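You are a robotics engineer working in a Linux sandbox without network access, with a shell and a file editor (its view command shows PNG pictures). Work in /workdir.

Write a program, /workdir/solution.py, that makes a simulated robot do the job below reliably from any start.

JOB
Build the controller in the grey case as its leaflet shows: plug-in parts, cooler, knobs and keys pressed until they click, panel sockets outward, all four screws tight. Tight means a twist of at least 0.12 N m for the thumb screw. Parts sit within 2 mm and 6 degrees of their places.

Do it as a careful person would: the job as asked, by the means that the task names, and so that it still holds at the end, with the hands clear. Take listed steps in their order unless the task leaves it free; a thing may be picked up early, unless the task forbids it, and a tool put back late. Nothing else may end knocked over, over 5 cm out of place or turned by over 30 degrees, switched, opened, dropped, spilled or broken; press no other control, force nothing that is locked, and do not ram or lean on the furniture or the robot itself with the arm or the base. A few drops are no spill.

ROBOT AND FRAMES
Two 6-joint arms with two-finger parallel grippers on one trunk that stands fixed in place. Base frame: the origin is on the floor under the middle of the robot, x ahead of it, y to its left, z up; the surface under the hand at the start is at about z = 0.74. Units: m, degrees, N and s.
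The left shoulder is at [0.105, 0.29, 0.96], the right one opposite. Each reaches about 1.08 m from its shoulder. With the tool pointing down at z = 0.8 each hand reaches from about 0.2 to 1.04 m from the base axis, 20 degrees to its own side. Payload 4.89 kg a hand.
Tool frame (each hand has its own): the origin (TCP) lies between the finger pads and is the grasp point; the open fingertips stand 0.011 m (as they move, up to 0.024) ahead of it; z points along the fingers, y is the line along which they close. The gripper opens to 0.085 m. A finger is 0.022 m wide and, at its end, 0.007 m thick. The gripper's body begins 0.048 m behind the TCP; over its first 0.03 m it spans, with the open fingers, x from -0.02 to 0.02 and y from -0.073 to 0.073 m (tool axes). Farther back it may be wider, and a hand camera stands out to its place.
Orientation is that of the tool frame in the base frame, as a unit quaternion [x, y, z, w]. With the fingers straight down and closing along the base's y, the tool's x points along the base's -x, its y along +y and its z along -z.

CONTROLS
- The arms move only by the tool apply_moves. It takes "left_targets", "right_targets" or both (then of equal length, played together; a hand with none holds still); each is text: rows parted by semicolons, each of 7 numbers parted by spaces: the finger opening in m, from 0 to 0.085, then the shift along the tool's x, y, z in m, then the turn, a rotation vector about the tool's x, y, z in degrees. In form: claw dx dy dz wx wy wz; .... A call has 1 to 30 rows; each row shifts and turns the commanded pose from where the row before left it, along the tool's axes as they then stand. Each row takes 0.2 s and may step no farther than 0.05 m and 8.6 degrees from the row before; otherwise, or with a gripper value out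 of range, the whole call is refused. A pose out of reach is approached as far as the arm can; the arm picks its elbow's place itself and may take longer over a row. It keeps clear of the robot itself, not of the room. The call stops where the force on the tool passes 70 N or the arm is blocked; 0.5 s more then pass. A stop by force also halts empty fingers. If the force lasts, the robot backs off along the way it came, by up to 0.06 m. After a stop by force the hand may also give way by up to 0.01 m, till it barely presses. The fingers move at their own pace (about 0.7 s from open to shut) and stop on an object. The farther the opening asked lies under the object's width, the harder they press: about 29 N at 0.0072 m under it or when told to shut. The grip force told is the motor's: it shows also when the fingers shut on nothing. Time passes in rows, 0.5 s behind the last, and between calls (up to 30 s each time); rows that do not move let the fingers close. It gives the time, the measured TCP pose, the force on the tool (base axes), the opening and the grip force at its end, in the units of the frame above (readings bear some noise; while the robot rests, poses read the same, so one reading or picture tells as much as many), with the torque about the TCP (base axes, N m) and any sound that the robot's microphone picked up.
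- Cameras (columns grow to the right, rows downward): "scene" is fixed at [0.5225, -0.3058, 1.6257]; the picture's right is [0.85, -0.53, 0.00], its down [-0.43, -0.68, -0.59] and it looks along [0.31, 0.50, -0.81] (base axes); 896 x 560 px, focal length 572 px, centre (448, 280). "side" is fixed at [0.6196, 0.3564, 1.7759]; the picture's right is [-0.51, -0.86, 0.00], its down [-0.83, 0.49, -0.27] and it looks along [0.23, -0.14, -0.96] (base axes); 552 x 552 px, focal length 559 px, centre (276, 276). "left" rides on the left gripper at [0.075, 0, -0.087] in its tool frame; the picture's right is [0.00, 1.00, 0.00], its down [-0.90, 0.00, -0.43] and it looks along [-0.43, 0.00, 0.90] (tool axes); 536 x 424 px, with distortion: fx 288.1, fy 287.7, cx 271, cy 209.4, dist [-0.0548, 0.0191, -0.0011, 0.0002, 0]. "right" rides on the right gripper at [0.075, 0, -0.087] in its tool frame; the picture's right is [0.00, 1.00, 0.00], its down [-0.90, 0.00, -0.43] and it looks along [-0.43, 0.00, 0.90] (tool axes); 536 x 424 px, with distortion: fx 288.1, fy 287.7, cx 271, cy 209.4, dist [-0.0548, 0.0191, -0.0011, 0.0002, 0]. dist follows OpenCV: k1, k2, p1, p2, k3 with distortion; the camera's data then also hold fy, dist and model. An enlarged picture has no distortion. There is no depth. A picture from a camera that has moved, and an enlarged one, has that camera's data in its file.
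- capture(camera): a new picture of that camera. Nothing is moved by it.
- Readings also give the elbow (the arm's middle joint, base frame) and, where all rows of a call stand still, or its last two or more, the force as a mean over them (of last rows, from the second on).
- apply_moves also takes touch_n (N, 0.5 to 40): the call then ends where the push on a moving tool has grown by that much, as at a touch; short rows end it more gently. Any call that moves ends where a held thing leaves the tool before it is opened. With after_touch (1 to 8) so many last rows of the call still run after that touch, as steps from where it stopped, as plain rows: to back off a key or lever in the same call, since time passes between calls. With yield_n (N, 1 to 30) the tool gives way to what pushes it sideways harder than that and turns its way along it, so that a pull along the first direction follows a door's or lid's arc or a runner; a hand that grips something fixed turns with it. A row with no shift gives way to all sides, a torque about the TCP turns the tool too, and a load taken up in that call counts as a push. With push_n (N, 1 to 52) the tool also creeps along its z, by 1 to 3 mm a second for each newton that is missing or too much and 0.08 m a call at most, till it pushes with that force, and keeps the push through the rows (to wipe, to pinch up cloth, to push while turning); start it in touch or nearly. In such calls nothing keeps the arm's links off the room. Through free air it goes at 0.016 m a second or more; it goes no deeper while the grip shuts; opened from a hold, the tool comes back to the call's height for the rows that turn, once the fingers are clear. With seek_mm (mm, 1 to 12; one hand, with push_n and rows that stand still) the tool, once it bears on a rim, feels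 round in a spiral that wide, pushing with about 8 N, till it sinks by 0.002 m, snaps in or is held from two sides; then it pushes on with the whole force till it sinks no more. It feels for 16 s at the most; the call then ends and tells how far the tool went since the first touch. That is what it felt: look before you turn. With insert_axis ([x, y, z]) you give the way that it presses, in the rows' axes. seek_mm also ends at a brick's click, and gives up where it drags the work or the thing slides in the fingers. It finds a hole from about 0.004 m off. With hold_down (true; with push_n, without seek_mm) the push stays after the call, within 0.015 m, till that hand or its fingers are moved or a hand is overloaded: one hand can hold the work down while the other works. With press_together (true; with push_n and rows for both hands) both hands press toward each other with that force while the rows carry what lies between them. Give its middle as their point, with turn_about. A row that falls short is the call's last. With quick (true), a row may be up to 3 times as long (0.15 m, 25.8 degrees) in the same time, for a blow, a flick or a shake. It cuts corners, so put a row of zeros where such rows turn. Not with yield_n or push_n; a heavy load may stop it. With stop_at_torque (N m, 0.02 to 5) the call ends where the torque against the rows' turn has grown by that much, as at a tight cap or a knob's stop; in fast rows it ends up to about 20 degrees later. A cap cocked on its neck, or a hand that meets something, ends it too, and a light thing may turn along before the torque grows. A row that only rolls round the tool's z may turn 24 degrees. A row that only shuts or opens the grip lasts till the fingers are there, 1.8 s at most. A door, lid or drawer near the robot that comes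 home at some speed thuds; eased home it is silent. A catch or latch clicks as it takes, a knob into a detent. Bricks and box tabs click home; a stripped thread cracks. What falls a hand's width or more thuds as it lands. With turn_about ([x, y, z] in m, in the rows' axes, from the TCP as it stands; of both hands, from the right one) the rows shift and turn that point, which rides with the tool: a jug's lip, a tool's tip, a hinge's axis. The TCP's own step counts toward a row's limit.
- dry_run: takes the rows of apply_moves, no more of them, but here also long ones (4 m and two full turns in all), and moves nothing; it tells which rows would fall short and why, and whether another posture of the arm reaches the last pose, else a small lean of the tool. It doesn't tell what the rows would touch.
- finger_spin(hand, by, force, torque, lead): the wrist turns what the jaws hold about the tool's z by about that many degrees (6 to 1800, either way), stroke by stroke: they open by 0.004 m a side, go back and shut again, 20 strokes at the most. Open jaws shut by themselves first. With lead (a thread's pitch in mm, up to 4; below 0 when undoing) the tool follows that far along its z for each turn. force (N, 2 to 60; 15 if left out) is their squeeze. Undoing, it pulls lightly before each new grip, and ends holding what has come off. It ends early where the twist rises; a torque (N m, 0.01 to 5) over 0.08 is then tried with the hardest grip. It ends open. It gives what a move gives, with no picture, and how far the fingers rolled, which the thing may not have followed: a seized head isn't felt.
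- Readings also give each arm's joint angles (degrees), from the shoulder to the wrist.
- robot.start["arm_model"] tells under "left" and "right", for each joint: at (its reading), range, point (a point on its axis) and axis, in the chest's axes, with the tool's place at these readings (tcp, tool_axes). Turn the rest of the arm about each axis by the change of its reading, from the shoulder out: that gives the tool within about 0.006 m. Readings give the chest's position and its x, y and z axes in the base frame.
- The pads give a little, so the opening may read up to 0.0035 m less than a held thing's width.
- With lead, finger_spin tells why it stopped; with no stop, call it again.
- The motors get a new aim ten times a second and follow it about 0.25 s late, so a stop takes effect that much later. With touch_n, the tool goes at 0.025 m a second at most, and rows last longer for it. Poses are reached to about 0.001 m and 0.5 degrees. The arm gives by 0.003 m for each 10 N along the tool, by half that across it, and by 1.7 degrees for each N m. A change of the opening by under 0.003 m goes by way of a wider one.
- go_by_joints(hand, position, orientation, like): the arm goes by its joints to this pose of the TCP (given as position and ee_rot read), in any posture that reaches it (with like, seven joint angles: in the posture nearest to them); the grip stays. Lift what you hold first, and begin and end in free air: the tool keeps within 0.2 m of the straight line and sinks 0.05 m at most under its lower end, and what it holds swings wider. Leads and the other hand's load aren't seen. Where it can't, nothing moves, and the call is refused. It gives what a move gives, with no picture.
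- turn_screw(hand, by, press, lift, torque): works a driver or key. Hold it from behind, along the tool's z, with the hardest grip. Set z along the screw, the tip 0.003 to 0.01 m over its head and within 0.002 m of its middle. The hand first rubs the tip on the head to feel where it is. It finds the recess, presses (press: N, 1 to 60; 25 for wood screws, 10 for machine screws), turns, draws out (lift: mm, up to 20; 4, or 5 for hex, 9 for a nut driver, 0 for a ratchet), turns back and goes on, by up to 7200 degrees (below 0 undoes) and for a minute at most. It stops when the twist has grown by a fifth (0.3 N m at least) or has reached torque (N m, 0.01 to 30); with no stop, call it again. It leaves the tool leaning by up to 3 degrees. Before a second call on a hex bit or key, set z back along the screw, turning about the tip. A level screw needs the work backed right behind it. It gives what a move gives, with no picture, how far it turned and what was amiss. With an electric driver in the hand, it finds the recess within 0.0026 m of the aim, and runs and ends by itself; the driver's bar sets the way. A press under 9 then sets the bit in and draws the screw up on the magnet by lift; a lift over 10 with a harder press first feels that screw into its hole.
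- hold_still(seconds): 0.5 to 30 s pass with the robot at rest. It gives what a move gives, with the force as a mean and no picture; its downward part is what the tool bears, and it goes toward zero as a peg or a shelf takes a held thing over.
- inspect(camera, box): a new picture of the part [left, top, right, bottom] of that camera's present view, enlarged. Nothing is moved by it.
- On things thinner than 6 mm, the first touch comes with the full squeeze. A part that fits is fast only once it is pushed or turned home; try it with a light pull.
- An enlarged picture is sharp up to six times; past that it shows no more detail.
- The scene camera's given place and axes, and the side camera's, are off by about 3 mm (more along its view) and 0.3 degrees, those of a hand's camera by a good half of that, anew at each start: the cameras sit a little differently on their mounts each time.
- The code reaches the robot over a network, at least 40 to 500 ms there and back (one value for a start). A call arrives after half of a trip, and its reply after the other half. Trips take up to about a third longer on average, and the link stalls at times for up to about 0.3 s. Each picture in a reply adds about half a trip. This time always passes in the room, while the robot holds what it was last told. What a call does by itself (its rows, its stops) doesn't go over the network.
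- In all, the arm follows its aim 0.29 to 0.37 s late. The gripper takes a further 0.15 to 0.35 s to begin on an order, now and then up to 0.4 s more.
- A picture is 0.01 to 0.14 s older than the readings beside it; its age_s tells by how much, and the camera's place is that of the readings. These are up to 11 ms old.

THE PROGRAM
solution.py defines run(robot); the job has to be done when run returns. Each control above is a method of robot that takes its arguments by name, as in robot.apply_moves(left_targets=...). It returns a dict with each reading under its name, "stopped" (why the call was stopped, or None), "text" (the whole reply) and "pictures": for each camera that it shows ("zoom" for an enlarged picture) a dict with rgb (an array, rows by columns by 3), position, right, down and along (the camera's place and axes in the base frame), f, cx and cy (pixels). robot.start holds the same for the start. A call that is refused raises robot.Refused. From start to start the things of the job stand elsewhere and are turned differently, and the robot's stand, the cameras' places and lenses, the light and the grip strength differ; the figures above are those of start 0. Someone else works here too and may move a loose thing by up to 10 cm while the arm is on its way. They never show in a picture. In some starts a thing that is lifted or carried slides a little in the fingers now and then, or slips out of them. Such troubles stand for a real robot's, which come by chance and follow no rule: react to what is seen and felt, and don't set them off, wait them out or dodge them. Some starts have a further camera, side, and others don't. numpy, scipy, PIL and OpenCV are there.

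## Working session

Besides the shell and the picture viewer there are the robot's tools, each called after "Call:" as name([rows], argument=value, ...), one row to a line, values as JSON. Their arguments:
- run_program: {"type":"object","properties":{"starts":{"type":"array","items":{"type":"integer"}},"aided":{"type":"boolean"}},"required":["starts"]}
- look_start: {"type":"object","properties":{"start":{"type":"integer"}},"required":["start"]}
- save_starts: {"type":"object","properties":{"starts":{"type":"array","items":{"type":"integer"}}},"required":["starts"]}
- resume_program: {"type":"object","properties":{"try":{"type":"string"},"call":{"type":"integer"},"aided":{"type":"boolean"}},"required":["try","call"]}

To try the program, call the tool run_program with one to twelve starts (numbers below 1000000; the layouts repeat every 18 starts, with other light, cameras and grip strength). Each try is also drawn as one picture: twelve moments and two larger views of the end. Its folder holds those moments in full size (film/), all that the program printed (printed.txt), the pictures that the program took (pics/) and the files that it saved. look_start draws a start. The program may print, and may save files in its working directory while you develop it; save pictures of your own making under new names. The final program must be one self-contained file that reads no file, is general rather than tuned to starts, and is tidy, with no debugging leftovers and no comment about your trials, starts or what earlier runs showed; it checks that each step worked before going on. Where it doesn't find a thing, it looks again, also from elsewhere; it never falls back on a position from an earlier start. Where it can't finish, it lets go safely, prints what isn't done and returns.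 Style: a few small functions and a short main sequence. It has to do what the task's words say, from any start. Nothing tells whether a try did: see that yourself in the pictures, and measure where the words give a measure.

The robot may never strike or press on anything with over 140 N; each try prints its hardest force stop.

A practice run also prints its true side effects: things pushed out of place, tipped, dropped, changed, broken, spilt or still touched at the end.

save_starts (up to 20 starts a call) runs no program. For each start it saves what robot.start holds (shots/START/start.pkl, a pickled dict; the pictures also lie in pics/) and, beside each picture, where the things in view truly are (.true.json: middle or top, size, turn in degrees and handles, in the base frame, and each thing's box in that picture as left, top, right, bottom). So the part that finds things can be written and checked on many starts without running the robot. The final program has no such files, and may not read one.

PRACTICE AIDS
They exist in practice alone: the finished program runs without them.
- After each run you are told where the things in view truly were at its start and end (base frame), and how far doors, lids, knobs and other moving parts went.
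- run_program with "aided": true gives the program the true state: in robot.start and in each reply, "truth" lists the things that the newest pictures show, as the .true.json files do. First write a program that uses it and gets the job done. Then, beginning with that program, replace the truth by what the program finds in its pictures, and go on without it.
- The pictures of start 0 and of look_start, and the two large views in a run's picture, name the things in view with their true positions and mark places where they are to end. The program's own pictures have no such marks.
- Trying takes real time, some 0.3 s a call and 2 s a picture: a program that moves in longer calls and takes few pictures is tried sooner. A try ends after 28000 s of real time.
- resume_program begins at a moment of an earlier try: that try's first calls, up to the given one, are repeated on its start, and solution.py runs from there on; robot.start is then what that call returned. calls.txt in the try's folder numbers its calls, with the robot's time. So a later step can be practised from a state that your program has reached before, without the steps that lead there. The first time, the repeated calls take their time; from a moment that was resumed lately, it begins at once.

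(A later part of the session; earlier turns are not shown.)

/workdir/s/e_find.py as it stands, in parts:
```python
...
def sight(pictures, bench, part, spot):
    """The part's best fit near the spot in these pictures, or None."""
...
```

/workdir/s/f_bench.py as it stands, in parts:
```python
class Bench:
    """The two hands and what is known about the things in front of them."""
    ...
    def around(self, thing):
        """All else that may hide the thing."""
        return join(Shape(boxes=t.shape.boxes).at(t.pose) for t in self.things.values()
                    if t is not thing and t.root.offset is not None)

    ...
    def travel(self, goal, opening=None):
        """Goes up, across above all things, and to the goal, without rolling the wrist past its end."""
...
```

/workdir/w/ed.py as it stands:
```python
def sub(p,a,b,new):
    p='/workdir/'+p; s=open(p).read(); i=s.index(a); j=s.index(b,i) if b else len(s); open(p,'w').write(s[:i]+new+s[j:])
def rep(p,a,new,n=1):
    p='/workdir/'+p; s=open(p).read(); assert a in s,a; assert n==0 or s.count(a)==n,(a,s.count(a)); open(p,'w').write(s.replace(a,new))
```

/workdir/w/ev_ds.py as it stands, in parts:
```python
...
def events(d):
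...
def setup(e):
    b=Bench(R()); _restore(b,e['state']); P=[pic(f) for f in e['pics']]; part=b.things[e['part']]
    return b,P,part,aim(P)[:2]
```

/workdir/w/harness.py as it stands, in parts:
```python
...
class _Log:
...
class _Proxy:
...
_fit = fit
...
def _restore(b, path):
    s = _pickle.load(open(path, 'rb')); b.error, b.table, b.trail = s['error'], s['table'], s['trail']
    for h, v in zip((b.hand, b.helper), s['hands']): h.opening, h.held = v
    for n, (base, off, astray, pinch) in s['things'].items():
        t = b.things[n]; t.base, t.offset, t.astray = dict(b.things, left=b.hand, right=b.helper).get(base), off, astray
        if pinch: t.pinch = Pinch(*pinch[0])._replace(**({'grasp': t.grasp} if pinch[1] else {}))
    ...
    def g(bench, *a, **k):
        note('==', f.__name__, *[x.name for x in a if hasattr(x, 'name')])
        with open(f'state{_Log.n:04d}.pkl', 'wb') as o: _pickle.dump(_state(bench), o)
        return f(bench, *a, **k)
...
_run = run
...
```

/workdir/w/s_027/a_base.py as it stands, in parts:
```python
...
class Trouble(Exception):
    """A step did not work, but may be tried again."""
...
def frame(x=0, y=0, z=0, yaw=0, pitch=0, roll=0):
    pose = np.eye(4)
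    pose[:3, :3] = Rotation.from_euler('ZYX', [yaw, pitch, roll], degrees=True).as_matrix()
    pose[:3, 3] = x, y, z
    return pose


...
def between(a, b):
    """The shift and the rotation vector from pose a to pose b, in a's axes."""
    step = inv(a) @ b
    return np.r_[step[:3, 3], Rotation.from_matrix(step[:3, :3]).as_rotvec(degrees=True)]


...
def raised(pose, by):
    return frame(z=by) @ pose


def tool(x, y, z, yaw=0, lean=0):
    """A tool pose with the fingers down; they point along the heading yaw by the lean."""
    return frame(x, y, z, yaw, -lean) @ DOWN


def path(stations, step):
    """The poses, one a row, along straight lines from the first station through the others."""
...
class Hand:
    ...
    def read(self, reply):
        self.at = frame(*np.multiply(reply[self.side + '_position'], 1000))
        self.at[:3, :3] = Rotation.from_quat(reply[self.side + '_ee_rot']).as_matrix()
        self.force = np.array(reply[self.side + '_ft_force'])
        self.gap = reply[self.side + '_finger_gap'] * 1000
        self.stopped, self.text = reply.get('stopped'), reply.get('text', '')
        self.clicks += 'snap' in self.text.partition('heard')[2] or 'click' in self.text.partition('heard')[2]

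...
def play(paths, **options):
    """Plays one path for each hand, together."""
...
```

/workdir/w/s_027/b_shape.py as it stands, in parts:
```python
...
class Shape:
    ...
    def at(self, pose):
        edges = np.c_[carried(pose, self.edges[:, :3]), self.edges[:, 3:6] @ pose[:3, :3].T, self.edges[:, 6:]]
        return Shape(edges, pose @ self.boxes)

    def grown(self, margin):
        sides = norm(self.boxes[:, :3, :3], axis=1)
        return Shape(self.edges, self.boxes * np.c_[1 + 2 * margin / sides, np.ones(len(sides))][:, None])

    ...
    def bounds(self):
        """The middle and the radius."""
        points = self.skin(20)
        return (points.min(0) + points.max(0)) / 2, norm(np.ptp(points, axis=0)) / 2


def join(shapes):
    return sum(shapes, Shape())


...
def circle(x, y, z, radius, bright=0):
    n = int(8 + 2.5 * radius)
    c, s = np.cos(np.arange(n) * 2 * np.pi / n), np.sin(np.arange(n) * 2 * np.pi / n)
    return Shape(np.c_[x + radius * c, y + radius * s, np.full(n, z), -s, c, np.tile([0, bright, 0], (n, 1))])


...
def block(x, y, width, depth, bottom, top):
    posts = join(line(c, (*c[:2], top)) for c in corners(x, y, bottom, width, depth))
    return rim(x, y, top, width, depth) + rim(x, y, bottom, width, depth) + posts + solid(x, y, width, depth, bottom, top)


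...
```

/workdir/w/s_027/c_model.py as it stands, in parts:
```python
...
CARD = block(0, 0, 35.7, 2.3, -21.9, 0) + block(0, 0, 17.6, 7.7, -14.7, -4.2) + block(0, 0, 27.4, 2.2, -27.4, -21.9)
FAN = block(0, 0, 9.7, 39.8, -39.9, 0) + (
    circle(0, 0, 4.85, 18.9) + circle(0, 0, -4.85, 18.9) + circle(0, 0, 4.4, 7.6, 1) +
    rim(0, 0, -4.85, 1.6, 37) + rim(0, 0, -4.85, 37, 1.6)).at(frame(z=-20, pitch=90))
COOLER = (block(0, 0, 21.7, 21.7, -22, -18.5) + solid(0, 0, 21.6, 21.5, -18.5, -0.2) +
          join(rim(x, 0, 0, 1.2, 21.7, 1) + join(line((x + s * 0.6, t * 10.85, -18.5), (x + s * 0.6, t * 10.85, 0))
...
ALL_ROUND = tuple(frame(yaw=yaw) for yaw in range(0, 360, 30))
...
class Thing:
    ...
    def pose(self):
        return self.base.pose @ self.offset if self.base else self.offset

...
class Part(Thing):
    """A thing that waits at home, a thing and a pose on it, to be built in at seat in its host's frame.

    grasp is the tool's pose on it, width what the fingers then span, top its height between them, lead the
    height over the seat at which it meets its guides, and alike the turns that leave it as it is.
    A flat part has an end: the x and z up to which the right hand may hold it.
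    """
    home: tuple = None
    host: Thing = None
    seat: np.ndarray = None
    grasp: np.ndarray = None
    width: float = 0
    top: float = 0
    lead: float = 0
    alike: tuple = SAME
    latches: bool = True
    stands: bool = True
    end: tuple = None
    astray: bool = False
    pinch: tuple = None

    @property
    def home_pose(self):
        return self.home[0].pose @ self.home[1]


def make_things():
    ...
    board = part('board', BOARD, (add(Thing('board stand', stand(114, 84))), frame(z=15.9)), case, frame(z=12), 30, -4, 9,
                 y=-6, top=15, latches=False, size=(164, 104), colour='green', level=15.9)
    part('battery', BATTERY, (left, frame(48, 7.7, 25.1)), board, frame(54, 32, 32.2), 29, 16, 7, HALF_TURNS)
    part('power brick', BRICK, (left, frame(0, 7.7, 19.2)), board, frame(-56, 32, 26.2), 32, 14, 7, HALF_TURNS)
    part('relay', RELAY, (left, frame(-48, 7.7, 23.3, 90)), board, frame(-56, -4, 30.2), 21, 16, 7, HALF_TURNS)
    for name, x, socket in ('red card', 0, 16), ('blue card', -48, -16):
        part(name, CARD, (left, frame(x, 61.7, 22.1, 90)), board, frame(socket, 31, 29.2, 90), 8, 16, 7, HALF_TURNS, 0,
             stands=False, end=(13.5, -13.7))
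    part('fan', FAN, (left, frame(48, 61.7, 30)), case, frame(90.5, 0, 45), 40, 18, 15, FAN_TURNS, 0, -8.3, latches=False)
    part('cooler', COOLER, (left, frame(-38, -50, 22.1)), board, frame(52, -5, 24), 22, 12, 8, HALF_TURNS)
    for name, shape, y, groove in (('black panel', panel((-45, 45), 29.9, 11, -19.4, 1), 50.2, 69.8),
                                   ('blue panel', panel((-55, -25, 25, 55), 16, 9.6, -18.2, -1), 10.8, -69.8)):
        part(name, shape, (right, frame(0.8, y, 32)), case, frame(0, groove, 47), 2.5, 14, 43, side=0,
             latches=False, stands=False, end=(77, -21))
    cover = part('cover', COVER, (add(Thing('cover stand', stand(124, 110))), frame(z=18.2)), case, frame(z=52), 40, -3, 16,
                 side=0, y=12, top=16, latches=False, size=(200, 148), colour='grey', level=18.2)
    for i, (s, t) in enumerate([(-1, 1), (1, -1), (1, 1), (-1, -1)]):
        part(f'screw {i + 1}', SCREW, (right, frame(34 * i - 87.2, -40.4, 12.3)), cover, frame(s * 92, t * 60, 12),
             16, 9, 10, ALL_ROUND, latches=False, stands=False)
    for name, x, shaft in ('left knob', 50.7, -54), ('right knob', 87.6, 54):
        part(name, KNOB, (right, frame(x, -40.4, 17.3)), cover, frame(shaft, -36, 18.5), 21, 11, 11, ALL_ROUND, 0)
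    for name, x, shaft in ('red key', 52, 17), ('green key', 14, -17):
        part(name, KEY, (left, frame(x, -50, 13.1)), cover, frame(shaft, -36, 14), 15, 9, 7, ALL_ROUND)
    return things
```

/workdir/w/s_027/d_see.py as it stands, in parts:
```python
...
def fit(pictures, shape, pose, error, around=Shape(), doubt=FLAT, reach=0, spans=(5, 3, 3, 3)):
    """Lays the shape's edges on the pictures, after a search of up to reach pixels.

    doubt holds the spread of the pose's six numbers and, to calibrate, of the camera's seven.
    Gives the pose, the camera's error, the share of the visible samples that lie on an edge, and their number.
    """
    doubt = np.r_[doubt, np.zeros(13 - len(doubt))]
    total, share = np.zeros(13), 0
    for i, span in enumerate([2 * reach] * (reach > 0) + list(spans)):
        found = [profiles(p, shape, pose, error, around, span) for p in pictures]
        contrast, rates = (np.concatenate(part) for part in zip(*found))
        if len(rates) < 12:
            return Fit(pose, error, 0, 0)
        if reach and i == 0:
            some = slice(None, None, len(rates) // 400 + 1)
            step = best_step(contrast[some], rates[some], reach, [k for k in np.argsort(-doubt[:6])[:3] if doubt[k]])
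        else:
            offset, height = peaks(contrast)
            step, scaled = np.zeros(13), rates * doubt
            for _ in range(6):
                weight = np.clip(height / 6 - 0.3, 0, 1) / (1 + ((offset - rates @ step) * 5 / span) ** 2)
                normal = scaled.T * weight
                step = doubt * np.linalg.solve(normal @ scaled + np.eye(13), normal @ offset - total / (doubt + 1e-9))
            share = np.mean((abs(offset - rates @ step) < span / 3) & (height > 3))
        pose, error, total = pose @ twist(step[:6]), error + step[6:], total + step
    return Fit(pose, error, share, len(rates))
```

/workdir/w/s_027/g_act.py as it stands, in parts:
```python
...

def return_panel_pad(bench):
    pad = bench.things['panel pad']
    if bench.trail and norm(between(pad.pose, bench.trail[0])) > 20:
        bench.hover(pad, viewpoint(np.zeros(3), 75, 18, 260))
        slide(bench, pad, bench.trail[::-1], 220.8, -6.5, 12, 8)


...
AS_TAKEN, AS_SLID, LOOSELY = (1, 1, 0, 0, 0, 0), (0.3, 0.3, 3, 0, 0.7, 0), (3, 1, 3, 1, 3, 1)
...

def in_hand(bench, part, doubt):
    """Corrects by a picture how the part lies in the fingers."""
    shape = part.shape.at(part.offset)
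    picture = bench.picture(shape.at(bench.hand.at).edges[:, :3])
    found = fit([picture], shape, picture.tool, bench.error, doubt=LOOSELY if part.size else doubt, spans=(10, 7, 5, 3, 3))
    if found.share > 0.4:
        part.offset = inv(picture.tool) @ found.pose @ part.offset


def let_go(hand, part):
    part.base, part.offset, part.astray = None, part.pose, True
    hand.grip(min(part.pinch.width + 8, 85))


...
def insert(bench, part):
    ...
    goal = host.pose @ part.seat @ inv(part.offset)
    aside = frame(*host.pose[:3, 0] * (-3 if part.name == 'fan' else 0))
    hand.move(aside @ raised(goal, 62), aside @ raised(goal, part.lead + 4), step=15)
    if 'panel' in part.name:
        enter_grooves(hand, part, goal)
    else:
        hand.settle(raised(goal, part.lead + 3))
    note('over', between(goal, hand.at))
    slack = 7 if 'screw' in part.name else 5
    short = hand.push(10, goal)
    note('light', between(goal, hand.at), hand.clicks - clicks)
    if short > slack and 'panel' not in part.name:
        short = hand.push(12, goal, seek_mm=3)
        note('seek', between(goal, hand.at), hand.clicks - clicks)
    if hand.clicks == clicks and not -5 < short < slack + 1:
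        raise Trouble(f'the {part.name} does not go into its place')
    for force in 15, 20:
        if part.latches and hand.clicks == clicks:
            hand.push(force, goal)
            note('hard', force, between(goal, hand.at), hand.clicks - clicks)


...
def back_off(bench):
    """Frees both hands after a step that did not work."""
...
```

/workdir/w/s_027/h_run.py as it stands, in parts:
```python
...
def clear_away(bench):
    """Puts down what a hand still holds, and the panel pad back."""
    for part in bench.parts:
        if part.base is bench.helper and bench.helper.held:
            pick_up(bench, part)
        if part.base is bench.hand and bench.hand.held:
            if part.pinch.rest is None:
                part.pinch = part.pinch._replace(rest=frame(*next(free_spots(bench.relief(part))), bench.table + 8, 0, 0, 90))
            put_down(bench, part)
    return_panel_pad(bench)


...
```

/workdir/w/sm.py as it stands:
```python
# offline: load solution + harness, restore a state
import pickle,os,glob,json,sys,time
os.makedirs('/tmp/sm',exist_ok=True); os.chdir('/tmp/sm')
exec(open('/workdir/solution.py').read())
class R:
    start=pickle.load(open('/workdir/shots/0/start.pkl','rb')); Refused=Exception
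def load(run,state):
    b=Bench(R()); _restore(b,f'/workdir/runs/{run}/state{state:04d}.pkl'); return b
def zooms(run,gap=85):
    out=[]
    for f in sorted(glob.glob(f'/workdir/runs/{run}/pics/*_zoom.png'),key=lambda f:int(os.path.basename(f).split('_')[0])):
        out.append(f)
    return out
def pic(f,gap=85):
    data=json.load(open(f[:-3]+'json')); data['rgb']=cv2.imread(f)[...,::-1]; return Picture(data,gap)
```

```bash
cd /workdir && W=250 w/lg 027_start56 248 300 | grep -v "\] e "
```

```text
[248 514s] . 3 [924.9 368.4 801.8] f [0.1 0.3 -0.1] g 40.0/27
[248 514s] == place fan
[249 517s] . 13 [683.8 106.9 850.7] f [0.4 -0.4 0.4] g 40.0/27
[250 517s] fit sees [-0.45 -0.55 0. 0. 0. -0.17] 0.95 
[251 517s] fit in_hand [0.12 -0.18 2.19 0. 1.41 0. ] 0.39 
[252 521s] . 4 [683.2 109.8 808.4] f [0.2 0.3 1.5] g 40.0/27
[253 523s] . 1 [683.2 108. 808.5] f [-1.1 1.7 1.3] g 40.0/27
[254 524s] . 1 [683.2 107.9 808.4] f [-3.2 4.5 2.7] g 40.0/27
[255 526s] . 1 [683.2 107.9 808.3] f [-2.9 3.7 3.2] g 40.0/27
[256 527s] . 1 [683.2 107.9 808.2] f [-5. 5.6 6.6] g 40.0/27
[257 529s] . 1 [683. 107.9 808.1] f [-2.9 5.4 5.8] g 40.0/27
[258 530s] . 1 [683.1 107.6 807.7] f [-4.2 7.1 9.4] g 40.0/27
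[258 530s] over [0.29 0.11 -19.5 0.08 0.33 0.13]
[259 533s] . 10 {'push_n': 10} [682.7 107.8 794.4] f [-3.9 7.2 9.4] g 40.0/27
[260 536s] . 10 {'push_n': 10} [682.7 107.8 794.4] f [-4.3 7.6 9.6] g 40.0/26
[261 539s] . 8 {'push_n': 1} [682.7 107.7 794.6] f [-1.3 6.8 0.5] g 40.0/27
[261 539s] light [0.45 -0.29 -6.4 0.08 0.01 -0.03] 0
[262 557s] . 10 {'push_n': 12, 'seek_mm': 3} [679.3 108.6 794.5] f [4.6 6.3 8.1] g 40.0/27 the left tool went since the first touch: [-0.0035, 0.0008, -0.0003]
[263 560s] . 8 {'push_n': 1} [678.7 108.1 794.4] f [3.7 4.2 0.2] g 40.0/27
[263 560s] seek [0.82 -4.29 -6.2 -0.41 -0.64 0.86] 0
[263 560s] TROUBLE the fan does not go into its place
[264 561s] . 2 [678.7 108.1 794.4] f [5. 4. 0.8] g 40.0/26 R [399.9 -499.7 1049.8] [-0.6 -0.7 0.1]
[265 563s] . 4 [677.1 106.8 873.5] f [-0.3 0.5 0. ] g 40.0/27
[265 563s] == place fan
[266 565s] . 2 [681. 105.6 849.3] f [-0.6 -0.8 0.4] g 40.0/26
[267 565s] fit sees [0.99 -2.43 0. 0. 0. -1.2 ] 0.92 
[268 565s] fit in_hand [-0.06 -0.04 3.21 -0. 1.05 0. ] 0.33 
[269 568s] . 4 [676.9 107.4 808.3] f [-1.2 0.8 3.8] g 40.0/27
[270 570s] . 1 [677.2 106.7 808.1] f [-0.3 7.3 6.1] g 40.0/27
[271 571s] . 1 [677.5 106.7 808. ] f [-1.2 6.6 8.4] g 40.0/26
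[272 573s] . 1 [677.7 106.7 808. ] f [-1.9 6.7 8.3] g 40.0/26
[273 574s] . 1 [678.7 106.6 804. ] f [-0.5 6.8 2. ] g 40.0/26
[273 574s] over [0.25 -0.13 -15.8 -0.17 -0.07 -0.09]
[274 577s] . 10 {'push_n': 10} [678.3 106.1 794.6] f [-0.8 5.2 8.5] g 40.0/27
[275 580s] . 10 {'push_n': 10} [678.5 106. 794.6] f [-2.1 6. 10.8] g 40.0/27
[276 584s] . 8 {'push_n': 1} [678.3 106. 794.8] f [0.5 5.7 0.8] g 40.0/27
[276 584s] light [-0.32 -0.52 -6.6 -0.25 -0.15 -0.09] 0
[277 601s] . 10 {'push_n': 12, 'seek_mm': 3} [675.9 110.3 793.9] f [1.2 0.9 7.5] g 40.0/27 the left tool went since the first touch: [-0.0025, 0.0041, -0.0005]
[278 604s] . 8 {'push_n': 1} [676. 110.1 794.1] f [4.5 1.8 0.7] g 40.0/28
[278 604s] seek [3.72 -2.93 -5.91 0.46 -2.02 -0.1 ] 0
[278 604s] TROUBLE the fan does not go into its place
[279 606s] . 2 [676. 110.1 794.1] f [4.2 2. 0.2] g 40.0/26 R [400. -499.8 1049.9] [0.4 0.8 0.2]
[280 608s] . 4 [675.3 109.6 874.2] f [-0.1 -0.2 -0.2] g 40.0/27
[280 608s] == put_down fan
[281 611s] . 12 [921.4 369. 839. ] f [-0.5 0.2 -0.1] g 40.0/26
[282 611s] fit in_hand [-1.84 -0.19 4.78 -0.34 2.7 0.39] 0.47 
[283 614s] . 3 [922. 370.5 806.4] f [-0.8 -0.6 -0.4] g 40.0/27
[284 615s] . 1 [921.9 370.1 805.3] f [-0.5 -0.1 -0.2] g 40.0/26
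[285 617s] . 1 [921.9 369.9 804.4] f [0.7 0. 0.2] g 40.0/27
[286 618s] . 1 [922.9 369.5 806.4] f [-0.5 -0.3 -0.4] g 40.0/27
[287 620s] . 1 [923.6 369.3 805.3] f [0.3 -0.2 0.2] g 40.0/27
[288 621s] . 1 [923.9 370.3 807.4] f [0.5 -1.1 0.2] g 40.0/26
[289 622s] . 1 [925.1 369.9 806.6] f [0.1 0.1 -1.8] g 40.0/27
[290 626s] . 13 {'touch_n': 4} [925.1 370.1 791. ] f [0.2 0.4 1.6] g 40.0/26
[290 626s] down 0.0 [0.05 0.53 0.12]
[291 628s] . 1 [925.3 370.2 789.6] f [0.9 -0.8 -0.1] g 48.0/0
[292 630s] . 3 [924.1 370.4 834.8] f [-0.5 -0.3 0. ] g 48.0/0
[292 630s] == pick_up fan
[293 633s] . 11 [789.9 426.9 1129.3] f [-0.3 0.5 0.1] g 84.8/0
[294 635s] . 2 [789.9 426.8 1129.4] f [1. -0.4 0. ] g 84.8/0
[296 639s] . 11 [789.4 125.9 1129.6] f [-0.2 0.1 -0.3] g 84.8/0
[297 641s] . 2 [789.3 126. 1129.6] f [0.1 -0.7 -0.3] g 84.8/0
[298 641s] fit find [-1.23 -1.52 0. 0. 0. -0.31] 0.78 
[298 641s] fit find [19.49 22.07 0. 0. 0. -9.81] 0.25 
[298 641s] fit find [-23.36 -25.34 0. 0. 0. -16.89] 0.24 
[298 641s] fit find [5.92 4.32 0. 0. 0. -14.92] 0.26 
[298 641s] fit find [-0.19 1.57 0. 0. 0. 0. ] 0.85 
[298 641s] fit find [0.71 -0.29 0. 0. 0. -0.2 ] 0.76 
[298 641s] fit find [3.94 0.82 0. 0. 0. -0.83] 0.76 
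[299 650s] . 12 [925.4 344.2 895.9] f [0.4 0.2 -0.3] g 84.8/0
```

```bash
cd /workdir && cat > /tmp/e.py <<'E'
exec(open('/workdir/w/ed.py').read())
sub('s/c_model.py','FAN = block','COOLER =','''FAN = block(0, 0, 9.7, 39.8, -39.9, 0) + join(circle(0, 0, 4.85, radius, 1) for radius in (7.5, 7.6)).at(frame(z=-20, pitch=90))
''')
rep('s/d_see.py','[:3] if doubt[k]])','[:3] if doubt[k] > 0.5])')
sub('s/g_act.py','def in_hand','def let_go','''def in_hand(bench, part, doubt):
    """Corrects by a picture how the part lies in the fingers; a far slide counts only if it fits clearly better."""
    shape, doubt = part.shape.at(part.offset), LOOSELY if part.size else doubt
    picture = bench.picture(shape.at(bench.hand.at).edges[:, :3])
    near, far = (fit([picture], shape, picture.tool, bench.error, doubt=doubt, reach=reach, spans=(10, 7, 5, 3, 3))
                 for reach in (0, 30))
    found = far if far.share > near.share + 0.1 else near
    if found.share > 0.4:
        part.offset = inv(picture.tool) @ found.pose @ part.offset


''')
E
python3 /tmp/e.py && ./mk.sh && cat > /tmp/f.py <<'E'
exec(open('/workdir/w/sm.py').read()); exec(open('/workdir/w/ev_ds.py').read())
def note(*a): pass
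for d in ['027_start60','027_start56','025_start37','025_start38','025_start39']:
  for e in events('/workdir/runs/'+d):
    if e['part']!='fan' or 'None None' in e['line']: continue
    b,P,part,spot=setup(e); part.base,part.offset=None,frame(0,0,0)
    f=sight(P,b,part,spot)
    c=frame(*part.shape.bounds()[0]); g=f and _fit(P,part.shape,f.pose@c@frame(yaw=180)@inv(c),b.error,b.around(part).grown(1.2),[1,1,1,1,1,1],spans=(4,4))
    print(d,e['line'][:70],'=>',f and (round(float(f.share),2),f.count,f.pose[:3,0].round(2),'flipped',round(float(g.share),2),g.count),part.home_pose[:3,0].round(2),flush=True)
E
python3 /tmp/f.py
```

```text
027_start60 [245 391s] SIGHT fan (0.69, 521, ([941.4 , 432.71, 762.89]), 1) None => (0.82, 360, array([ 0.31, -0.95, -0.02]), 'flipped', 0.68, 413) [ 0.31 -0.95  0.  ]
027_start60 [280 497s] SIGHT fan (0.73, 704, ([832.29, 282.12, 759.89]), 0) None => (0.91, 393, array([-1., -0.,  0.]), 'flipped', 0.73, 499) [ 0.31 -0.95  0.  ]
027_start60 [330 616s] SIGHT fan (0.75, 779, ([833.71, 282.47, 759.74]), 90) None => (0.89, 519, array([0.5 , 0.87, 0.  ]), 'flipped', 0.79, 466) [ 0.32 -0.95  0.  ]
027_start56 [308 668s] SIGHT fan (0.74, 486, ([923.56, 360.44, 762.24]), 90) None => (0.86, 360, array([-0.24, -0.97, -0.01]), 'flipped', 0.73, 360) [-0.25 -0.97  0.  ]
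025_start38 [729 1388s] SIGHT fan (0.65, 579, ([923.69, 361.18, 762.72]), 178) ('c => (0.77, 360, array([-0.24, -0.97, -0.01]), 'flipped', 0.71, 360) [-0.25 -0.97  0.  ]
```

```bash
cd /workdir && cat > /tmp/g.py <<'E'
exec(open('/workdir/w/sm.py').read())
import re
def note(*a): pass
res={}
for d in sys.argv[1:]:
    calls=[l for l in open(d+'/calls.txt') if re.match(r'\s*\d+',l)]
    ins=[int(re.match(r'\s*(\d+)',l).group(1)) for l in calls if 'inspect' in l]
    Z=dict(zip(ins,sorted(glob.glob(d+'/pics/*_zoom.png'),key=lambda f:int(os.path.basename(f).split('_')[0]))))
    cur=None
    for l in open(d+'/log.txt'):
        m=re.match(r'\[(\d+) \d+s\] == place (.*)',l)
        if m: cur=(int(m[1]),m[2])
        m=re.match(r'\[(\d+) \d+s\] +fit in_hand',l)
        if m and cur:
            b=Bench(R()); _restore(b,f'{d}/state{cur[0]:04d}.pkl'); part=b.things[cur[1]]; cur=None
            if part.base is not b.hand: continue
            P=pic(Z[int(m[1])],part.width); shape=part.shape.at(part.offset); doubt=LOOSELY if part.size else AS_SLID
            near,far=(_fit([P],shape,P.tool,b.error,doubt=doubt,reach=r,spans=(10,7,5,3,3)) for r in (0,30))
            a,c=between(P.tool,near.pose),between(P.tool,far.pose)
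            res.setdefault(part.name,[]).append((near.share,a[2],a[4]))
            if far.share>near.share+0.03 or abs(a[2])>1.5: print(d[-2:],part.name,a,round(near.share,2),c,round(far.share,2),flush=True)
for k,v in res.items(): v=np.array(v); print(f'{k:12}',v.min(0),np.median(v,0),v.max(0))
E
python3 /tmp/g.py /workdir/runs/027_start*
```

```text
52 battery [ 0.15  0.42 -0.34  0.    0.32  0.  ] 0.69 [ 0.14  0.46 -0.29 -0.    0.29  0.  ] 0.79
52 red card [-0.03 -0.12  0.25 -0.   -0.29 -0.  ] 0.67 [ 0.19 -0.11  0.1  -0.   -0.52  0.  ] 0.79
56 fan [ 0.13 -0.44  3.13  0.    0.97 -0.  ] 0.54 [-0.29 -0.16  5.45 -0.   -0.15  0.  ] 0.76
56 fan [-0.19 -0.05  3.37 -0.   -0.32 -0.  ] 0.43 [-0.17 -0.22  4.84 -0.    0.42 -0.  ] 0.73
57 blue card [-0.08 -0.4   3.5   0.   -0.57  0.  ] 0.82 [-0.08 -0.41  3.51 -0.   -0.57 -0.  ] 0.77
59 cooler [ 0.29  0.05  1.94 -0.   -0.2  -0.  ] 0.71 [ 0.28  0.05  1.96 -0.   -0.26 -0.  ] 0.71
board        [ 0.91 -0.06 -0.04] [0.97 0.01 0.01] [0.98 0.07 0.05]
battery      [ 0.65 -0.34 -0.15] [0.72 0.07 0.13] [0.77 0.26 0.32]
power brick  [ 0.8  -0.21  0.03] [0.88 0.19 0.25] [0.94 0.46 0.57]
relay        [ 0.76 -0.21 -0.28] [ 0.82 -0.02  0.7 ] [0.92 0.36 0.85]
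red card     [ 0.52 -0.15 -0.54] [ 0.73  0.15 -0.26] [0.79 0.3  0.24]
blue card    [ 0.62  0.01 -0.57] [ 0.82  0.17 -0.1 ] [0.88 3.5  0.26]
fan          [ 0.43  0.28 -0.6 ] [ 0.84  0.53 -0.32] [0.98 3.37 0.97]
cooler       [ 0.67 -0.17 -0.43] [ 0.76  0.09 -0.17] [0.85 1.94 0.22]
black panel  [ 0.85 -0.27 -0.08] [0.91 0.27 0.12] [1.   1.01 0.32]
blue panel   [ 0.46 -0.92 -0.08] [0.8  0.34 0.09] [0.89 0.75 0.88]
cover        [ 0.85 -0.01 -0.05] [0.93 0.03 0.03] [0.97 0.12 0.09]
screw 1      [ 0.74 -0.63  0.66] [ 0.85 -0.37  0.87] [ 0.88 -0.16  1.12]
screw 2      [ 0.79 -0.38  0.56] [ 0.86 -0.19  0.79] [0.94 0.06 1.01]
screw 3      [ 0.71 -0.78  0.69] [ 0.85 -0.41  0.92] [ 0.95 -0.32  1.16]
screw 4      [ 0.74 -0.31  0.54] [ 0.84 -0.16  0.83] [0.93 0.04 0.92]
left knob    [ 0.55  0.41 -1.1 ] [ 0.59  0.59 -0.52] [ 0.73  1.19 -0.07]
right knob   [ 0.56  0.3  -1.35] [ 0.6   0.5  -0.37] [ 0.76  0.79 -0.1 ]
red key      [ 0.58 -0.53  0.27] [ 0.66 -0.29  0.63] [ 0.76 -0.15  0.89]
green key    [ 0.52 -0.52  0.27] [ 0.64 -0.31  0.66] [ 0.76 -0.12  1.01]
```

```bash
cd /workdir && grep -h "real" runs/027_start*/log.txt | tr '\n' ' '; cat > /tmp/e.py <<'E'
exec(open('/workdir/w/ed.py').read())
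rep('s/g_act.py',"""    slack = 7 if 'screw' in part.name else 5
""","")
rep('s/g_act.py',"short > slack and","short > part.slack and")
rep('s/g_act.py',"not -5 < short < slack + 1","not -5 < short < part.slack + 1")
rep('s/c_model.py',"""    lead: float = 0
""","""    lead: float = 0
    slack: float = 5
""")
rep('s/c_model.py',"""    height over the seat at which it meets its guides, and alike the turns that leave it as it is.
    A flat part has an end: the x and z up to which the right hand may hold it.
""","""    height over the seat at which it meets its guides, slack the height up to which it is surely inside them,
    and alike the turns that leave it as it is.
    A flat part has an end: the x and z up to which the right hand may hold it.
""")
rep('s/c_model.py',"FAN_TURNS, 0, -8.3, latches=False)","FAN_TURNS, 0, -8.3,\n         slack=10, latches=False)")
rep('s/c_model.py',"             latches=False, stands=False, end=(77, -21))","             slack=10, latches=False, stands=False, end=(77, -21))")
rep('s/c_model.py',"16, 9, 10, ALL_ROUND, latches=False","16, 9, 10, ALL_ROUND, slack=7, latches=False")
rep('s/h_run.py','''    return_panel_pad(bench)
''','''    return_panel_pad(bench)
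    bench.travel(tool(600, 480, bench.table + 300), 85)
''')
rep('s/h_run.py','"""Puts down what a hand still holds, and the panel pad back."""','"""Puts down what a hand still holds and the panel pad back, and takes the hands away."""')
E
python3 /tmp/e.py; cat > w/t14.py <<'E'
# practice: lets parts go somewhere on their real way, so that the recovery is exercised
PLANS=[['battery','blue panel','screw 1','left knob'],['relay','black panel','screw 2','red key'],['power brick','blue panel','screw 3','right knob'],
       ['board','fan','blue panel','screw 4'],['blue card','cooler','cover','green key'],['red card','black panel','screw 1','right knob']]
_insert=insert
def insert(bench,part):
    hand=bench.hand
    if part.name in _Log.todo:
        _Log.todo.remove(part.name)
        a=raised(hand.aim,bench.table+135-hand.aim[2,3]); g=raised(part.host.pose@part.seat@inv(part.offset),62); b=raised(g,max(0,bench.table+135-g[2,3]))
        P=path([hand.aim,a,b,g],40); k=int(_Log.rng.integers(1,len(P)))
        play({hand:P[:k]}); hand.held=0; hand.opening=min(85,part.width+14); play({hand:P[k:k+3]+P[k:k+3][-1:]*2})
        note('DROP',part.name,k,len(P)); raise Trouble('practice drop')
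    return _insert(bench,part)
def tighten(bench,part):
    bench.hand.held=0; bench.hand.read(bench.robot.finger_spin(hand='left', by=720, torque=0.18, lead=0.7)); bench.hand.aim=bench.hand.at
_press=press
def press(bench,part): return 'screw' in part.name or _press(bench,part)
_build_in=build_in
def build_in(bench,part):
    if ('screw' in part.name or 'knob' in part.name or 'key' in part.name) and part.name not in _Log.all: return
    try: _build_in(bench,part)
    except DeadEnd as e:
        note('DEADEND',e); print('DEADEND',e)
        if part.base in (bench.hand,bench.helper) or part.name in('board','cover'): raise
        part.base,part.offset=part.host,raised(part.seat,-100); back_off(bench)
def test(robot):
    seed=int(abs(robot.start['left_position'][0]*1e6+robot.start['right_position'][1]*1e7+np.sum(robot.start['pictures']['left']['rgb'][::50,::50],dtype=float))); _Log.rng=np.random.default_rng(seed)
    _Log.todo=list(PLANS[seed%len(PLANS)]); _Log.all=list(_Log.todo); note('PLAN',_Log.todo); _run(robot)
E
./mk.sh w/t14.py
```

```text
[698 1821s] real 2352 [715 1716s] real 2138 [732 1827s] real 2554 [698 1674s] real 2077 [772 2281s] real 2950 [726 1784s] real 2362 [696 1822s] real 2556 [683 1698s] real 2197 [799 2025s] real 2807 [770 1912s] real 2522 [713 1768s] real 2195 [767 1906s] real 2596 
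```

Call:
run_program(starts=[64,65,66,67,68,69,70,71], aided=true)

```text
start 64: the program ran to its end; ended at 2305 s after 1131 calls; force stops 0; side effects: none; picture: runs/028_start64/film.png
truly, at the start (base frame, m): controller case middle [0.884, 0.19, 0.764], turned -78.0 degrees; main board middle [0.687, 0.387, 0.78], turned -110.0 degrees; case fan middle [0.943, 0.391, 0.763], turned -87.0 degrees; input panel middle [0.905, -0.089, 0.764], turned -107.0 degrees; output panel middle [0.946, -0.101, 0.764], turned -107.0 degrees; controller cover middle [0.696, -0.05, 0.764], turned -82.0 degrees; plug-in relay middle [0.884, 0.484, 0.761], turned 3.0 degrees; power brick middle [0.887, 0.436, 0.759], turned -87.0 degrees; radio card middle [0.938, 0.487, 0.761], turned -87.0 degrees; input card middle [0.941, 0.439, 0.761], turned 93.0 degrees; backup battery middle [0.89, 0.388, 0.762], turned -87.0 degrees; processor cooler middle [0.827, 0.47, 0.764], turned -87.0 degrees; key cap middle [0.83, 0.418, 0.759], turned -87.0 degrees; key cap middle [0.832, 0.38, 0.759], turned -87.0 degrees; thumb screw middle [0.883, 0.009, 0.754], turned -107.0 degrees; thumb screw middle [0.873, -0.024, 0.754], turned -107.0 degrees
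truly, at the end (base frame, m): controller case middle [0.683, 0.164, 0.764], turned -91.0 degrees; main board middle [0.683, 0.164, 0.777], turned -90.0 degrees; case fan middle [0.682, 0.073, 0.766], turned -91.0 degrees; input panel middle [0.61, 0.165, 0.767], turned -91.0 degrees; output panel middle [0.968, 0.157, 0.744], turned -79.0 degrees; controller cover middle [0.683, 0.164, 0.798], turned -91.0 degrees; plug-in relay middle [0.68, 0.219, 0.768], turned -90.0 degrees; power brick middle [0.716, 0.219, 0.767], turned -90.0 degrees; radio card middle [0.714, 0.179, 0.768], turned -90.0 degrees; input card middle [0.714, 0.147, 0.769], turned 90.0 degrees; backup battery middle [0.715, 0.109, 0.77], turned -90.0 degrees; processor cooler middle [0.678, 0.112, 0.766], turned -90.0 degrees; key cap middle [0.829, 0.418, 0.759], turned -87.0 degrees; key cap middle [0.647, 0.147, 0.8], turned 160.0 degrees; thumb screw middle [0.885, 0.011, 0.754], turned -107.0 degrees; thumb screw middle [0.622, 0.072, 0.796], turned -126.0 degrees
DEADEND the black panel lies where the fingers cannot get it

start 65: the program ran to its end; ended at 3008 s after 1252 calls; force stops 0; side effects: wj screw1 on the floor; picture: runs/028_start65/film.png
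truly, at the start (base frame, m): controller case middle [0.879, 0.149, 0.764], turned -90.0 degrees; main board middle [0.668, 0.423, 0.78], turned -82.0 degrees; case fan middle [0.959, 0.383, 0.763], turned -66.0 degrees; input panel middle [0.902, -0.076, 0.764], turned -91.0 degrees; output panel middle [0.945, -0.076, 0.764], turned -91.0 degrees; controller cover middle [0.678, -0.042, 0.764], turned -79.0 degrees; plug-in relay middle [0.871, 0.449, 0.761], turned 24.0 degrees; power brick middle [0.89, 0.405, 0.759], turned -66.0 degrees; radio card middle [0.92, 0.471, 0.761], turned -66.0 degrees; input card middle [0.939, 0.427, 0.761], turned 114.0 degrees; backup battery middle [0.909, 0.361, 0.762], turned -66.0 degrees; processor cooler middle [0.821, 0.416, 0.764], turned -66.0 degrees; key cap middle [0.842, 0.369, 0.759], turned -66.0 degrees; key cap middle [0.858, 0.334, 0.759], turned -66.0 degrees; thumb screw middle [0.854, 0.012, 0.754], turned -91.0 degrees; thumb screw middle [0.853, -0.022, 0.754], turned -91.0 degrees
truly, at the end (base frame, m): controller case middle [0.671, 0.201, 0.764], turned -91.0 degrees; main board middle [0.671, 0.201, 0.777], turned -91.0 degrees; case fan middle [0.67, 0.111, 0.766], turned -91.0 degrees; input panel middle [0.598, 0.201, 0.767], turned -91.0 degrees; output panel middle [0.743, 0.2, 0.767], turned -91.0 degrees; controller cover middle [0.671, 0.201, 0.798], turned -91.0 degrees; plug-in relay middle [0.668, 0.256, 0.769], turned 90.0 degrees; power brick middle [0.704, 0.256, 0.768], turned -90.0 degrees; radio card middle [0.702, 0.216, 0.769], turned -90.0 degrees; input card middle [0.702, 0.184, 0.768], turned 90.0 degrees; backup battery middle [0.702, 0.146, 0.77], turned -90.0 degrees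; processor cooler middle [0.665, 0.149, 0.766], turned -91.0 degrees; key cap middle [0.832, 0.367, 0.759], turned -66.0 degrees; key cap middle [0.635, 0.184, 0.8], turned 105.0 degrees; thumb screw middle [0.855, 0.014, 0.754], turned -91.0 degrees; thumb screw middle [-1.043, -1.433, 0.008], turned 52.0 degrees
DEADEND the screw 2 is nowhere to be seen

start 66: the program ran to its end; ended at 1654 s after 792 calls; force stops 0; side effects: none; picture: runs/028_start66/film.png
truly, at the start (base frame, m): controller case middle [0.864, 0.181, 0.764], turned -83.0 degrees; main board middle [0.674, 0.379, 0.78], turned -84.0 degrees; case fan middle [0.92, 0.341, 0.763], turned -106.0 degrees; input panel middle [0.923, -0.101, 0.764], turned -87.0 degrees; output panel middle [0.967, -0.099, 0.764], turned -87.0 degrees; controller cover middle [0.686, -0.071, 0.764], turned -111.0 degrees; plug-in relay middle [0.895, 0.448, 0.761], turned -16.0 degrees; power brick middle [0.881, 0.402, 0.759], turned -106.0 degrees; radio card middle [0.947, 0.433, 0.761], turned -106.0 degrees; input card middle [0.933, 0.387, 0.761], turned 74.0 degrees; backup battery middle [0.868, 0.356, 0.762], turned -106.0 degrees; processor cooler middle [0.837, 0.455, 0.764], turned -106.0 degrees; key cap middle [0.822, 0.405, 0.759], turned -106.0 degrees; key cap middle [0.811, 0.369, 0.759], turned -106.0 degrees; thumb screw middle [0.87, -0.016, 0.754], turned -87.0 degrees; thumb screw middle [0.871, -0.05, 0.754], turned -87.0 degrees
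truly, at the end (base frame, m): controller case middle [0.682, 0.167, 0.764], turned -90.0 degrees; main board middle [0.682, 0.167, 0.777], turned -90.0 degrees; case fan middle [0.683, 0.076, 0.766], turned -90.0 degrees; input panel middle [0.61, 0.167, 0.767], turned -90.0 degrees; output panel middle [0.754, 0.167, 0.767], turned -90.0 degrees; controller cover middle [0.682, 0.168, 0.798], turned -90.0 degrees; plug-in relay middle [0.678, 0.223, 0.768], turned -90.0 degrees; power brick middle [0.714, 0.223, 0.766], turned -90.0 degrees; radio card middle [0.713, 0.183, 0.768], turned -90.0 degrees; input card middle [0.713, 0.151, 0.768], turned 90.0 degrees; backup battery middle [0.714, 0.113, 0.769], turned -90.0 degrees; processor cooler middle [0.677, 0.115, 0.766], turned -90.0 degrees; key cap middle [0.822, 0.405, 0.759], turned -107.0 degrees; key cap middle [0.811, 0.369, 0.759], turned -107.0 degrees; thumb screw middle [0.869, -0.013, 0.754], turned -87.0 degrees; thumb screw middle [0.871, -0.047, 0.754], turned -87.0 degrees

start 67: the program ran to its end; ended at 2768 s after 1190 calls; force stops 0; side effects: none; picture: runs/028_start67/film.png
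truly, at the start (base frame, m): controller case middle [0.858, 0.18, 0.764], turned -72.0 degrees; main board middle [0.646, 0.463, 0.78], turned -94.0 degrees; case fan middle [0.965, 0.402, 0.763], turned -75.0 degrees; input panel middle [0.903, -0.085, 0.764], turned -94.0 degrees; output panel middle [0.947, -0.089, 0.764], turned -94.0 degrees; controller cover middle [0.704, -0.104, 0.764], turned -78.0 degrees; plug-in relay middle [0.888, 0.481, 0.761], turned 15.0 degrees; power brick middle [0.901, 0.435, 0.759], turned -75.0 degrees; radio card middle [0.941, 0.495, 0.761], turned -75.0 degrees; input card middle [0.953, 0.449, 0.761], turned 105.0 degrees; backup battery middle [0.913, 0.388, 0.762], turned -75.0 degrees; processor cooler middle [0.835, 0.457, 0.764], turned -75.0 degrees; key cap middle [0.848, 0.406, 0.759], turned -75.0 degrees; key cap middle [0.858, 0.37, 0.759], turned -75.0 degrees; thumb screw middle [0.861, 0.005, 0.754], turned -94.0 degrees; thumb screw middle [0.858, -0.029, 0.754], turned -94.0 degrees
truly, at the end (base frame, m): controller case middle [0.688, 0.193, 0.764], turned -90.0 degrees; main board middle [0.689, 0.193, 0.777], turned -90.0 degrees; case fan middle [0.688, 0.103, 0.766], turned -90.0 degrees; input panel middle [0.616, 0.193, 0.767], turned -90.0 degrees; output panel middle [0.761, 0.193, 0.767], turned -90.0 degrees; controller cover middle [0.689, 0.194, 0.798], turned -90.0 degrees; plug-in relay middle [0.684, 0.249, 0.769], turned -91.0 degrees; power brick middle [0.721, 0.249, 0.767], turned -90.0 degrees; radio card middle [0.72, 0.209, 0.768], turned -90.0 degrees; input card middle [0.72, 0.177, 0.769], turned 90.0 degrees; backup battery middle [0.722, 0.139, 0.771], turned -90.0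 degrees; processor cooler middle [0.683, 0.142, 0.766], turned -90.0 degrees; key cap middle [0.831, 0.404, 0.759], turned -75.0 degrees; key cap middle [0.842, 0.368, 0.759], turned -74.0 degrees; thumb screw middle [0.749, 0.285, 0.796], turned 134.0 degrees; thumb screw middle [0.859, -0.027, 0.754], turned -95.0 degrees

start 68: the program ran to its end; ended at 2622 s after 1231 calls; force stops 1, the hardest at 70 N; side effects: none; picture: runs/028_start68/film.png
truly, at the start (base frame, m): controller case middle [0.803, 0.185, 0.764], turned -75.0 degrees; main board middle [0.689, 0.418, 0.78], turned -91.0 degrees; case fan middle [0.921, 0.389, 0.763], turned -90.0 degrees; input panel middle [0.938, -0.07, 0.764], turned -78.0 degrees; output panel middle [0.98, -0.061, 0.764], turned -78.0 degrees; controller cover middle [0.686, -0.07, 0.764], turned -108.0 degrees; plug-in relay middle [0.867, 0.485, 0.761], turned 0.0 degrees; power brick middle [0.867, 0.437, 0.759], turned -90.0 degrees; radio card middle [0.921, 0.485, 0.761], turned -90.0 degrees; input card middle [0.921, 0.437, 0.761], turned 90.0 degrees; backup battery middle [0.867, 0.389, 0.762], turned -90.0 degrees; processor cooler middle [0.809, 0.475, 0.764], turned -90.0 degrees; key cap middle [0.809, 0.423, 0.759], turned -90.0 degrees; key cap middle [0.809, 0.385, 0.759], turned -90.0 degrees; thumb screw middle [0.871, 0.005, 0.754], turned -78.0 degrees; thumb screw middle [0.878, -0.029, 0.754], turned -78.0 degrees
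truly, at the end (base frame, m): controller case middle [0.682, 0.185, 0.764], turned -89.0 degrees; main board middle [0.683, 0.185, 0.777], turned -89.0 degrees; case fan middle [0.684, 0.094, 0.766], turned -89.0 degrees; input panel middle [0.61, 0.184, 0.767], turned -89.0 degrees; output panel middle [0.755, 0.186, 0.767], turned -89.0 degrees; controller cover middle [0.683, 0.186, 0.798], turned -89.0 degrees; plug-in relay middle [0.678, 0.241, 0.77], turned -89.0 degrees; power brick middle [0.714, 0.241, 0.766], turned -89.0 degrees; radio card middle [0.714, 0.201, 0.768], turned -89.0 degrees; input card middle [0.714, 0.169, 0.768], turned 91.0 degrees; backup battery middle [0.715, 0.131, 0.77], turned 90.0 degrees; processor cooler middle [0.678, 0.133, 0.766], turned -90.0 degrees; key cap middle [0.809, 0.423, 0.759], turned -90.0 degrees; key cap middle [0.809, 0.385, 0.759], turned -90.0 degrees; thumb screw middle [0.742, 0.277, 0.796], turned 103.0 degrees; thumb screw middle [0.877, -0.027, 0.754], turned -78.0 degrees

start 69: the program ran to its end; ended at 1354 s after 738 calls; force stops 0; side effects: none; picture: runs/028_start69/film.png
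truly, at the start (base frame, m): controller case middle [0.817, 0.199, 0.764], turned -96.0 degrees; main board middle [0.644, 0.376, 0.78], turned -88.0 degrees; case fan middle [0.969, 0.428, 0.763], turned -66.0 degrees; input panel middle [0.917, -0.081, 0.764], turned -75.0 degrees; output panel middle [0.959, -0.069, 0.764], turned -75.0 degrees; controller cover middle [0.699, -0.046, 0.764], turned -97.0 degrees; plug-in relay middle [0.88, 0.493, 0.761], turned 24.0 degrees; power brick middle [0.9, 0.449, 0.759], turned -66.0 degrees; radio card middle [0.93, 0.515, 0.761], turned -66.0 degrees; input card middle [0.949, 0.471, 0.761], turned 114.0 degrees; backup battery middle [0.92, 0.405, 0.762], turned -66.0 degrees; processor cooler middle [0.832, 0.46, 0.764], turned -66.0 degrees; key cap middle [0.853, 0.412, 0.759], turned -66.0 degrees; key cap middle [0.869, 0.378, 0.759], turned -66.0 degrees; thumb screw middle [0.847, -0.009, 0.754], turned -75.0 degrees; thumb screw middle [0.856, -0.042, 0.754], turned -75.0 degrees
truly, at the end (base frame, m): controller case middle [0.682, 0.178, 0.764], turned -90.0 degrees; main board middle [0.682, 0.178, 0.777], turned -90.0 degrees; case fan middle [0.682, 0.087, 0.766], turned -90.0 degrees; input panel middle [0.61, 0.177, 0.767], turned -90.0 degrees; output panel middle [0.755, 0.178, 0.767], turned -90.0 degrees; controller cover middle [0.683, 0.177, 0.798], turned -90.0 degrees; plug-in relay middle [0.678, 0.234, 0.768], turned -90.0 degrees; power brick middle [0.714, 0.233, 0.766], turned -90.0 degrees; radio card middle [0.713, 0.194, 0.769], turned 90.0 degrees; input card middle [0.713, 0.162, 0.769], turned 90.0 degrees; backup battery middle [0.714, 0.123, 0.77], turned -90.0 degrees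; processor cooler middle [0.677, 0.126, 0.766], turned -90.0 degrees; key cap middle [0.646, 0.195, 0.8], turned -46.0 degrees; key cap middle [0.85, 0.378, 0.759], turned -65.0 degrees; thumb screw middle [0.848, -0.006, 0.754], turned -76.0 degrees; thumb screw middle [0.856, -0.039, 0.754], turned -76.0 degrees

start 70: the program ran to its end; ended at 2969 s after 1364 calls; force stops 0; side effects: none; picture: runs/028_start70/film.png
truly, at the start (base frame, m): controller case middle [0.886, 0.206, 0.764], turned -76.0 degrees; main board middle [0.677, 0.465, 0.78], turned -77.0 degrees; case fan middle [0.92, 0.403, 0.763], turned -86.0 degrees; input panel middle [0.903, -0.099, 0.764], turned -90.0 degrees; output panel middle [0.947, -0.099, 0.764], turned -90.0 degrees; controller cover middle [0.68, -0.08, 0.764], turned -107.0 degrees; plug-in relay middle [0.861, 0.495, 0.761], turned 4.0 degrees; power brick middle [0.864, 0.447, 0.759], turned -86.0 degrees; radio card middle [0.914, 0.499, 0.761], turned -86.0 degrees; input card middle [0.917, 0.451, 0.761], turned 94.0 degrees; backup battery middle [0.867, 0.399, 0.762], turned -86.0 degrees; processor cooler middle [0.803, 0.482, 0.764], turned -86.0 degrees; key cap middle [0.806, 0.43, 0.759], turned -86.0 degrees; key cap middle [0.809, 0.392, 0.759], turned -86.0 degrees; thumb screw middle [0.854, -0.012, 0.754], turned -90.0 degrees; thumb screw middle [0.854, -0.046, 0.754], turned -90.0 degrees
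truly, at the end (base frame, m): controller case middle [0.681, 0.205, 0.764], turned -90.0 degrees; main board middle [0.681, 0.205, 0.777], turned -90.0 degrees; case fan middle [0.681, 0.114, 0.766], turned -90.0 degrees; input panel middle [0.777, 0.183, 0.744], turned -89.0 degrees; output panel middle [0.754, 0.205, 0.767], turned -90.0 degrees; controller cover middle [0.681, 0.205, 0.798], turned -90.0 degrees; plug-in relay middle [0.677, 0.261, 0.769], turned -91.0 degrees; power brick middle [0.713, 0.261, 0.767], turned 89.0 degrees; radio card middle [0.712, 0.221, 0.768], turned -91.0 degrees; input card middle [0.712, 0.189, 0.768], turned 89.0 degrees; backup battery middle [0.713, 0.151, 0.77], turned -91.0 degrees; processor cooler middle [0.676, 0.153, 0.766], turned -91.0 degrees; key cap middle [0.806, 0.43, 0.759], turned -86.0 degrees; key cap middle [0.808, 0.392, 0.759], turned -86.0 degrees; thumb screw middle [0.852, -0.012, 0.754], turned -89.0 degrees; thumb screw middle [0.853, -0.045, 0.754], turned -89.0 degrees
DEADEND the blue panel lies where the fingers cannot get it

start 71: the program ran to its end; ended at 2324 s after 1102 calls; force stops 0; side effects: none; picture: runs/028_start71/film.png
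truly, at the start (base frame, m): controller case middle [0.851, 0.182, 0.764], turned -112.0 degrees; main board middle [0.711, 0.428, 0.78], turned -78.0 degrees; case fan middle [0.97, 0.371, 0.763], turned -95.0 degrees; input panel middle [0.909, -0.095, 0.764], turned -89.0 degrees; output panel middle [0.953, -0.094, 0.764], turned -89.0 degrees; controller cover middle [0.7, -0.086, 0.764], turned -91.0 degrees; plug-in relay middle [0.924, 0.471, 0.761], turned -5.0 degrees; power brick middle [0.92, 0.423, 0.759], turned -95.0 degrees; radio card middle [0.978, 0.467, 0.761], turned -95.0 degrees; input card middle [0.974, 0.419, 0.761], turned 85.0 degrees; backup battery middle [0.916, 0.375, 0.762], turned -95.0 degrees; processor cooler middle [0.866, 0.466, 0.764], turned -95.0 degrees; key cap middle [0.861, 0.414, 0.759], turned -95.0 degrees; key cap middle [0.858, 0.376, 0.759], turned -95.0 degrees; thumb screw middle [0.859, -0.008, 0.754], turned -89.0 degrees; thumb screw middle [0.859, -0.042, 0.754], turned -89.0 degrees
truly, at the end (base frame, m): controller case middle [0.682, 0.173, 0.764], turned -89.0 degrees; main board middle [0.682, 0.172, 0.777], turned -89.0 degrees; case fan middle [0.683, 0.082, 0.766], turned -89.0 degrees; input panel middle [0.609, 0.171, 0.767], turned -89.0 degrees; output panel middle [0.754, 0.173, 0.767], turned -89.0 degrees; controller cover middle [0.682, 0.173, 0.798], turned -89.0 degrees; plug-in relay middle [0.678, 0.229, 0.769], turned -89.0 degrees; power brick middle [0.714, 0.229, 0.767], turned -89.0 degrees; radio card middle [0.713, 0.189, 0.768], turned -89.0 degrees; input card middle [0.714, 0.157, 0.768], turned 91.0 degrees; backup battery middle [0.715, 0.119, 0.77], turned -90.0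 degrees; processor cooler middle [0.678, 0.12, 0.766], turned -89.0 degrees; key cap middle [0.83, 0.413, 0.759], turned -96.0 degrees; key cap middle [0.646, 0.155, 0.8], turned -145.0 degrees; thumb screw middle [0.858, -0.009, 0.754], turned -89.0 degrees; thumb screw middle [0.623, 0.08, 0.796], turned 103.0 degrees
```

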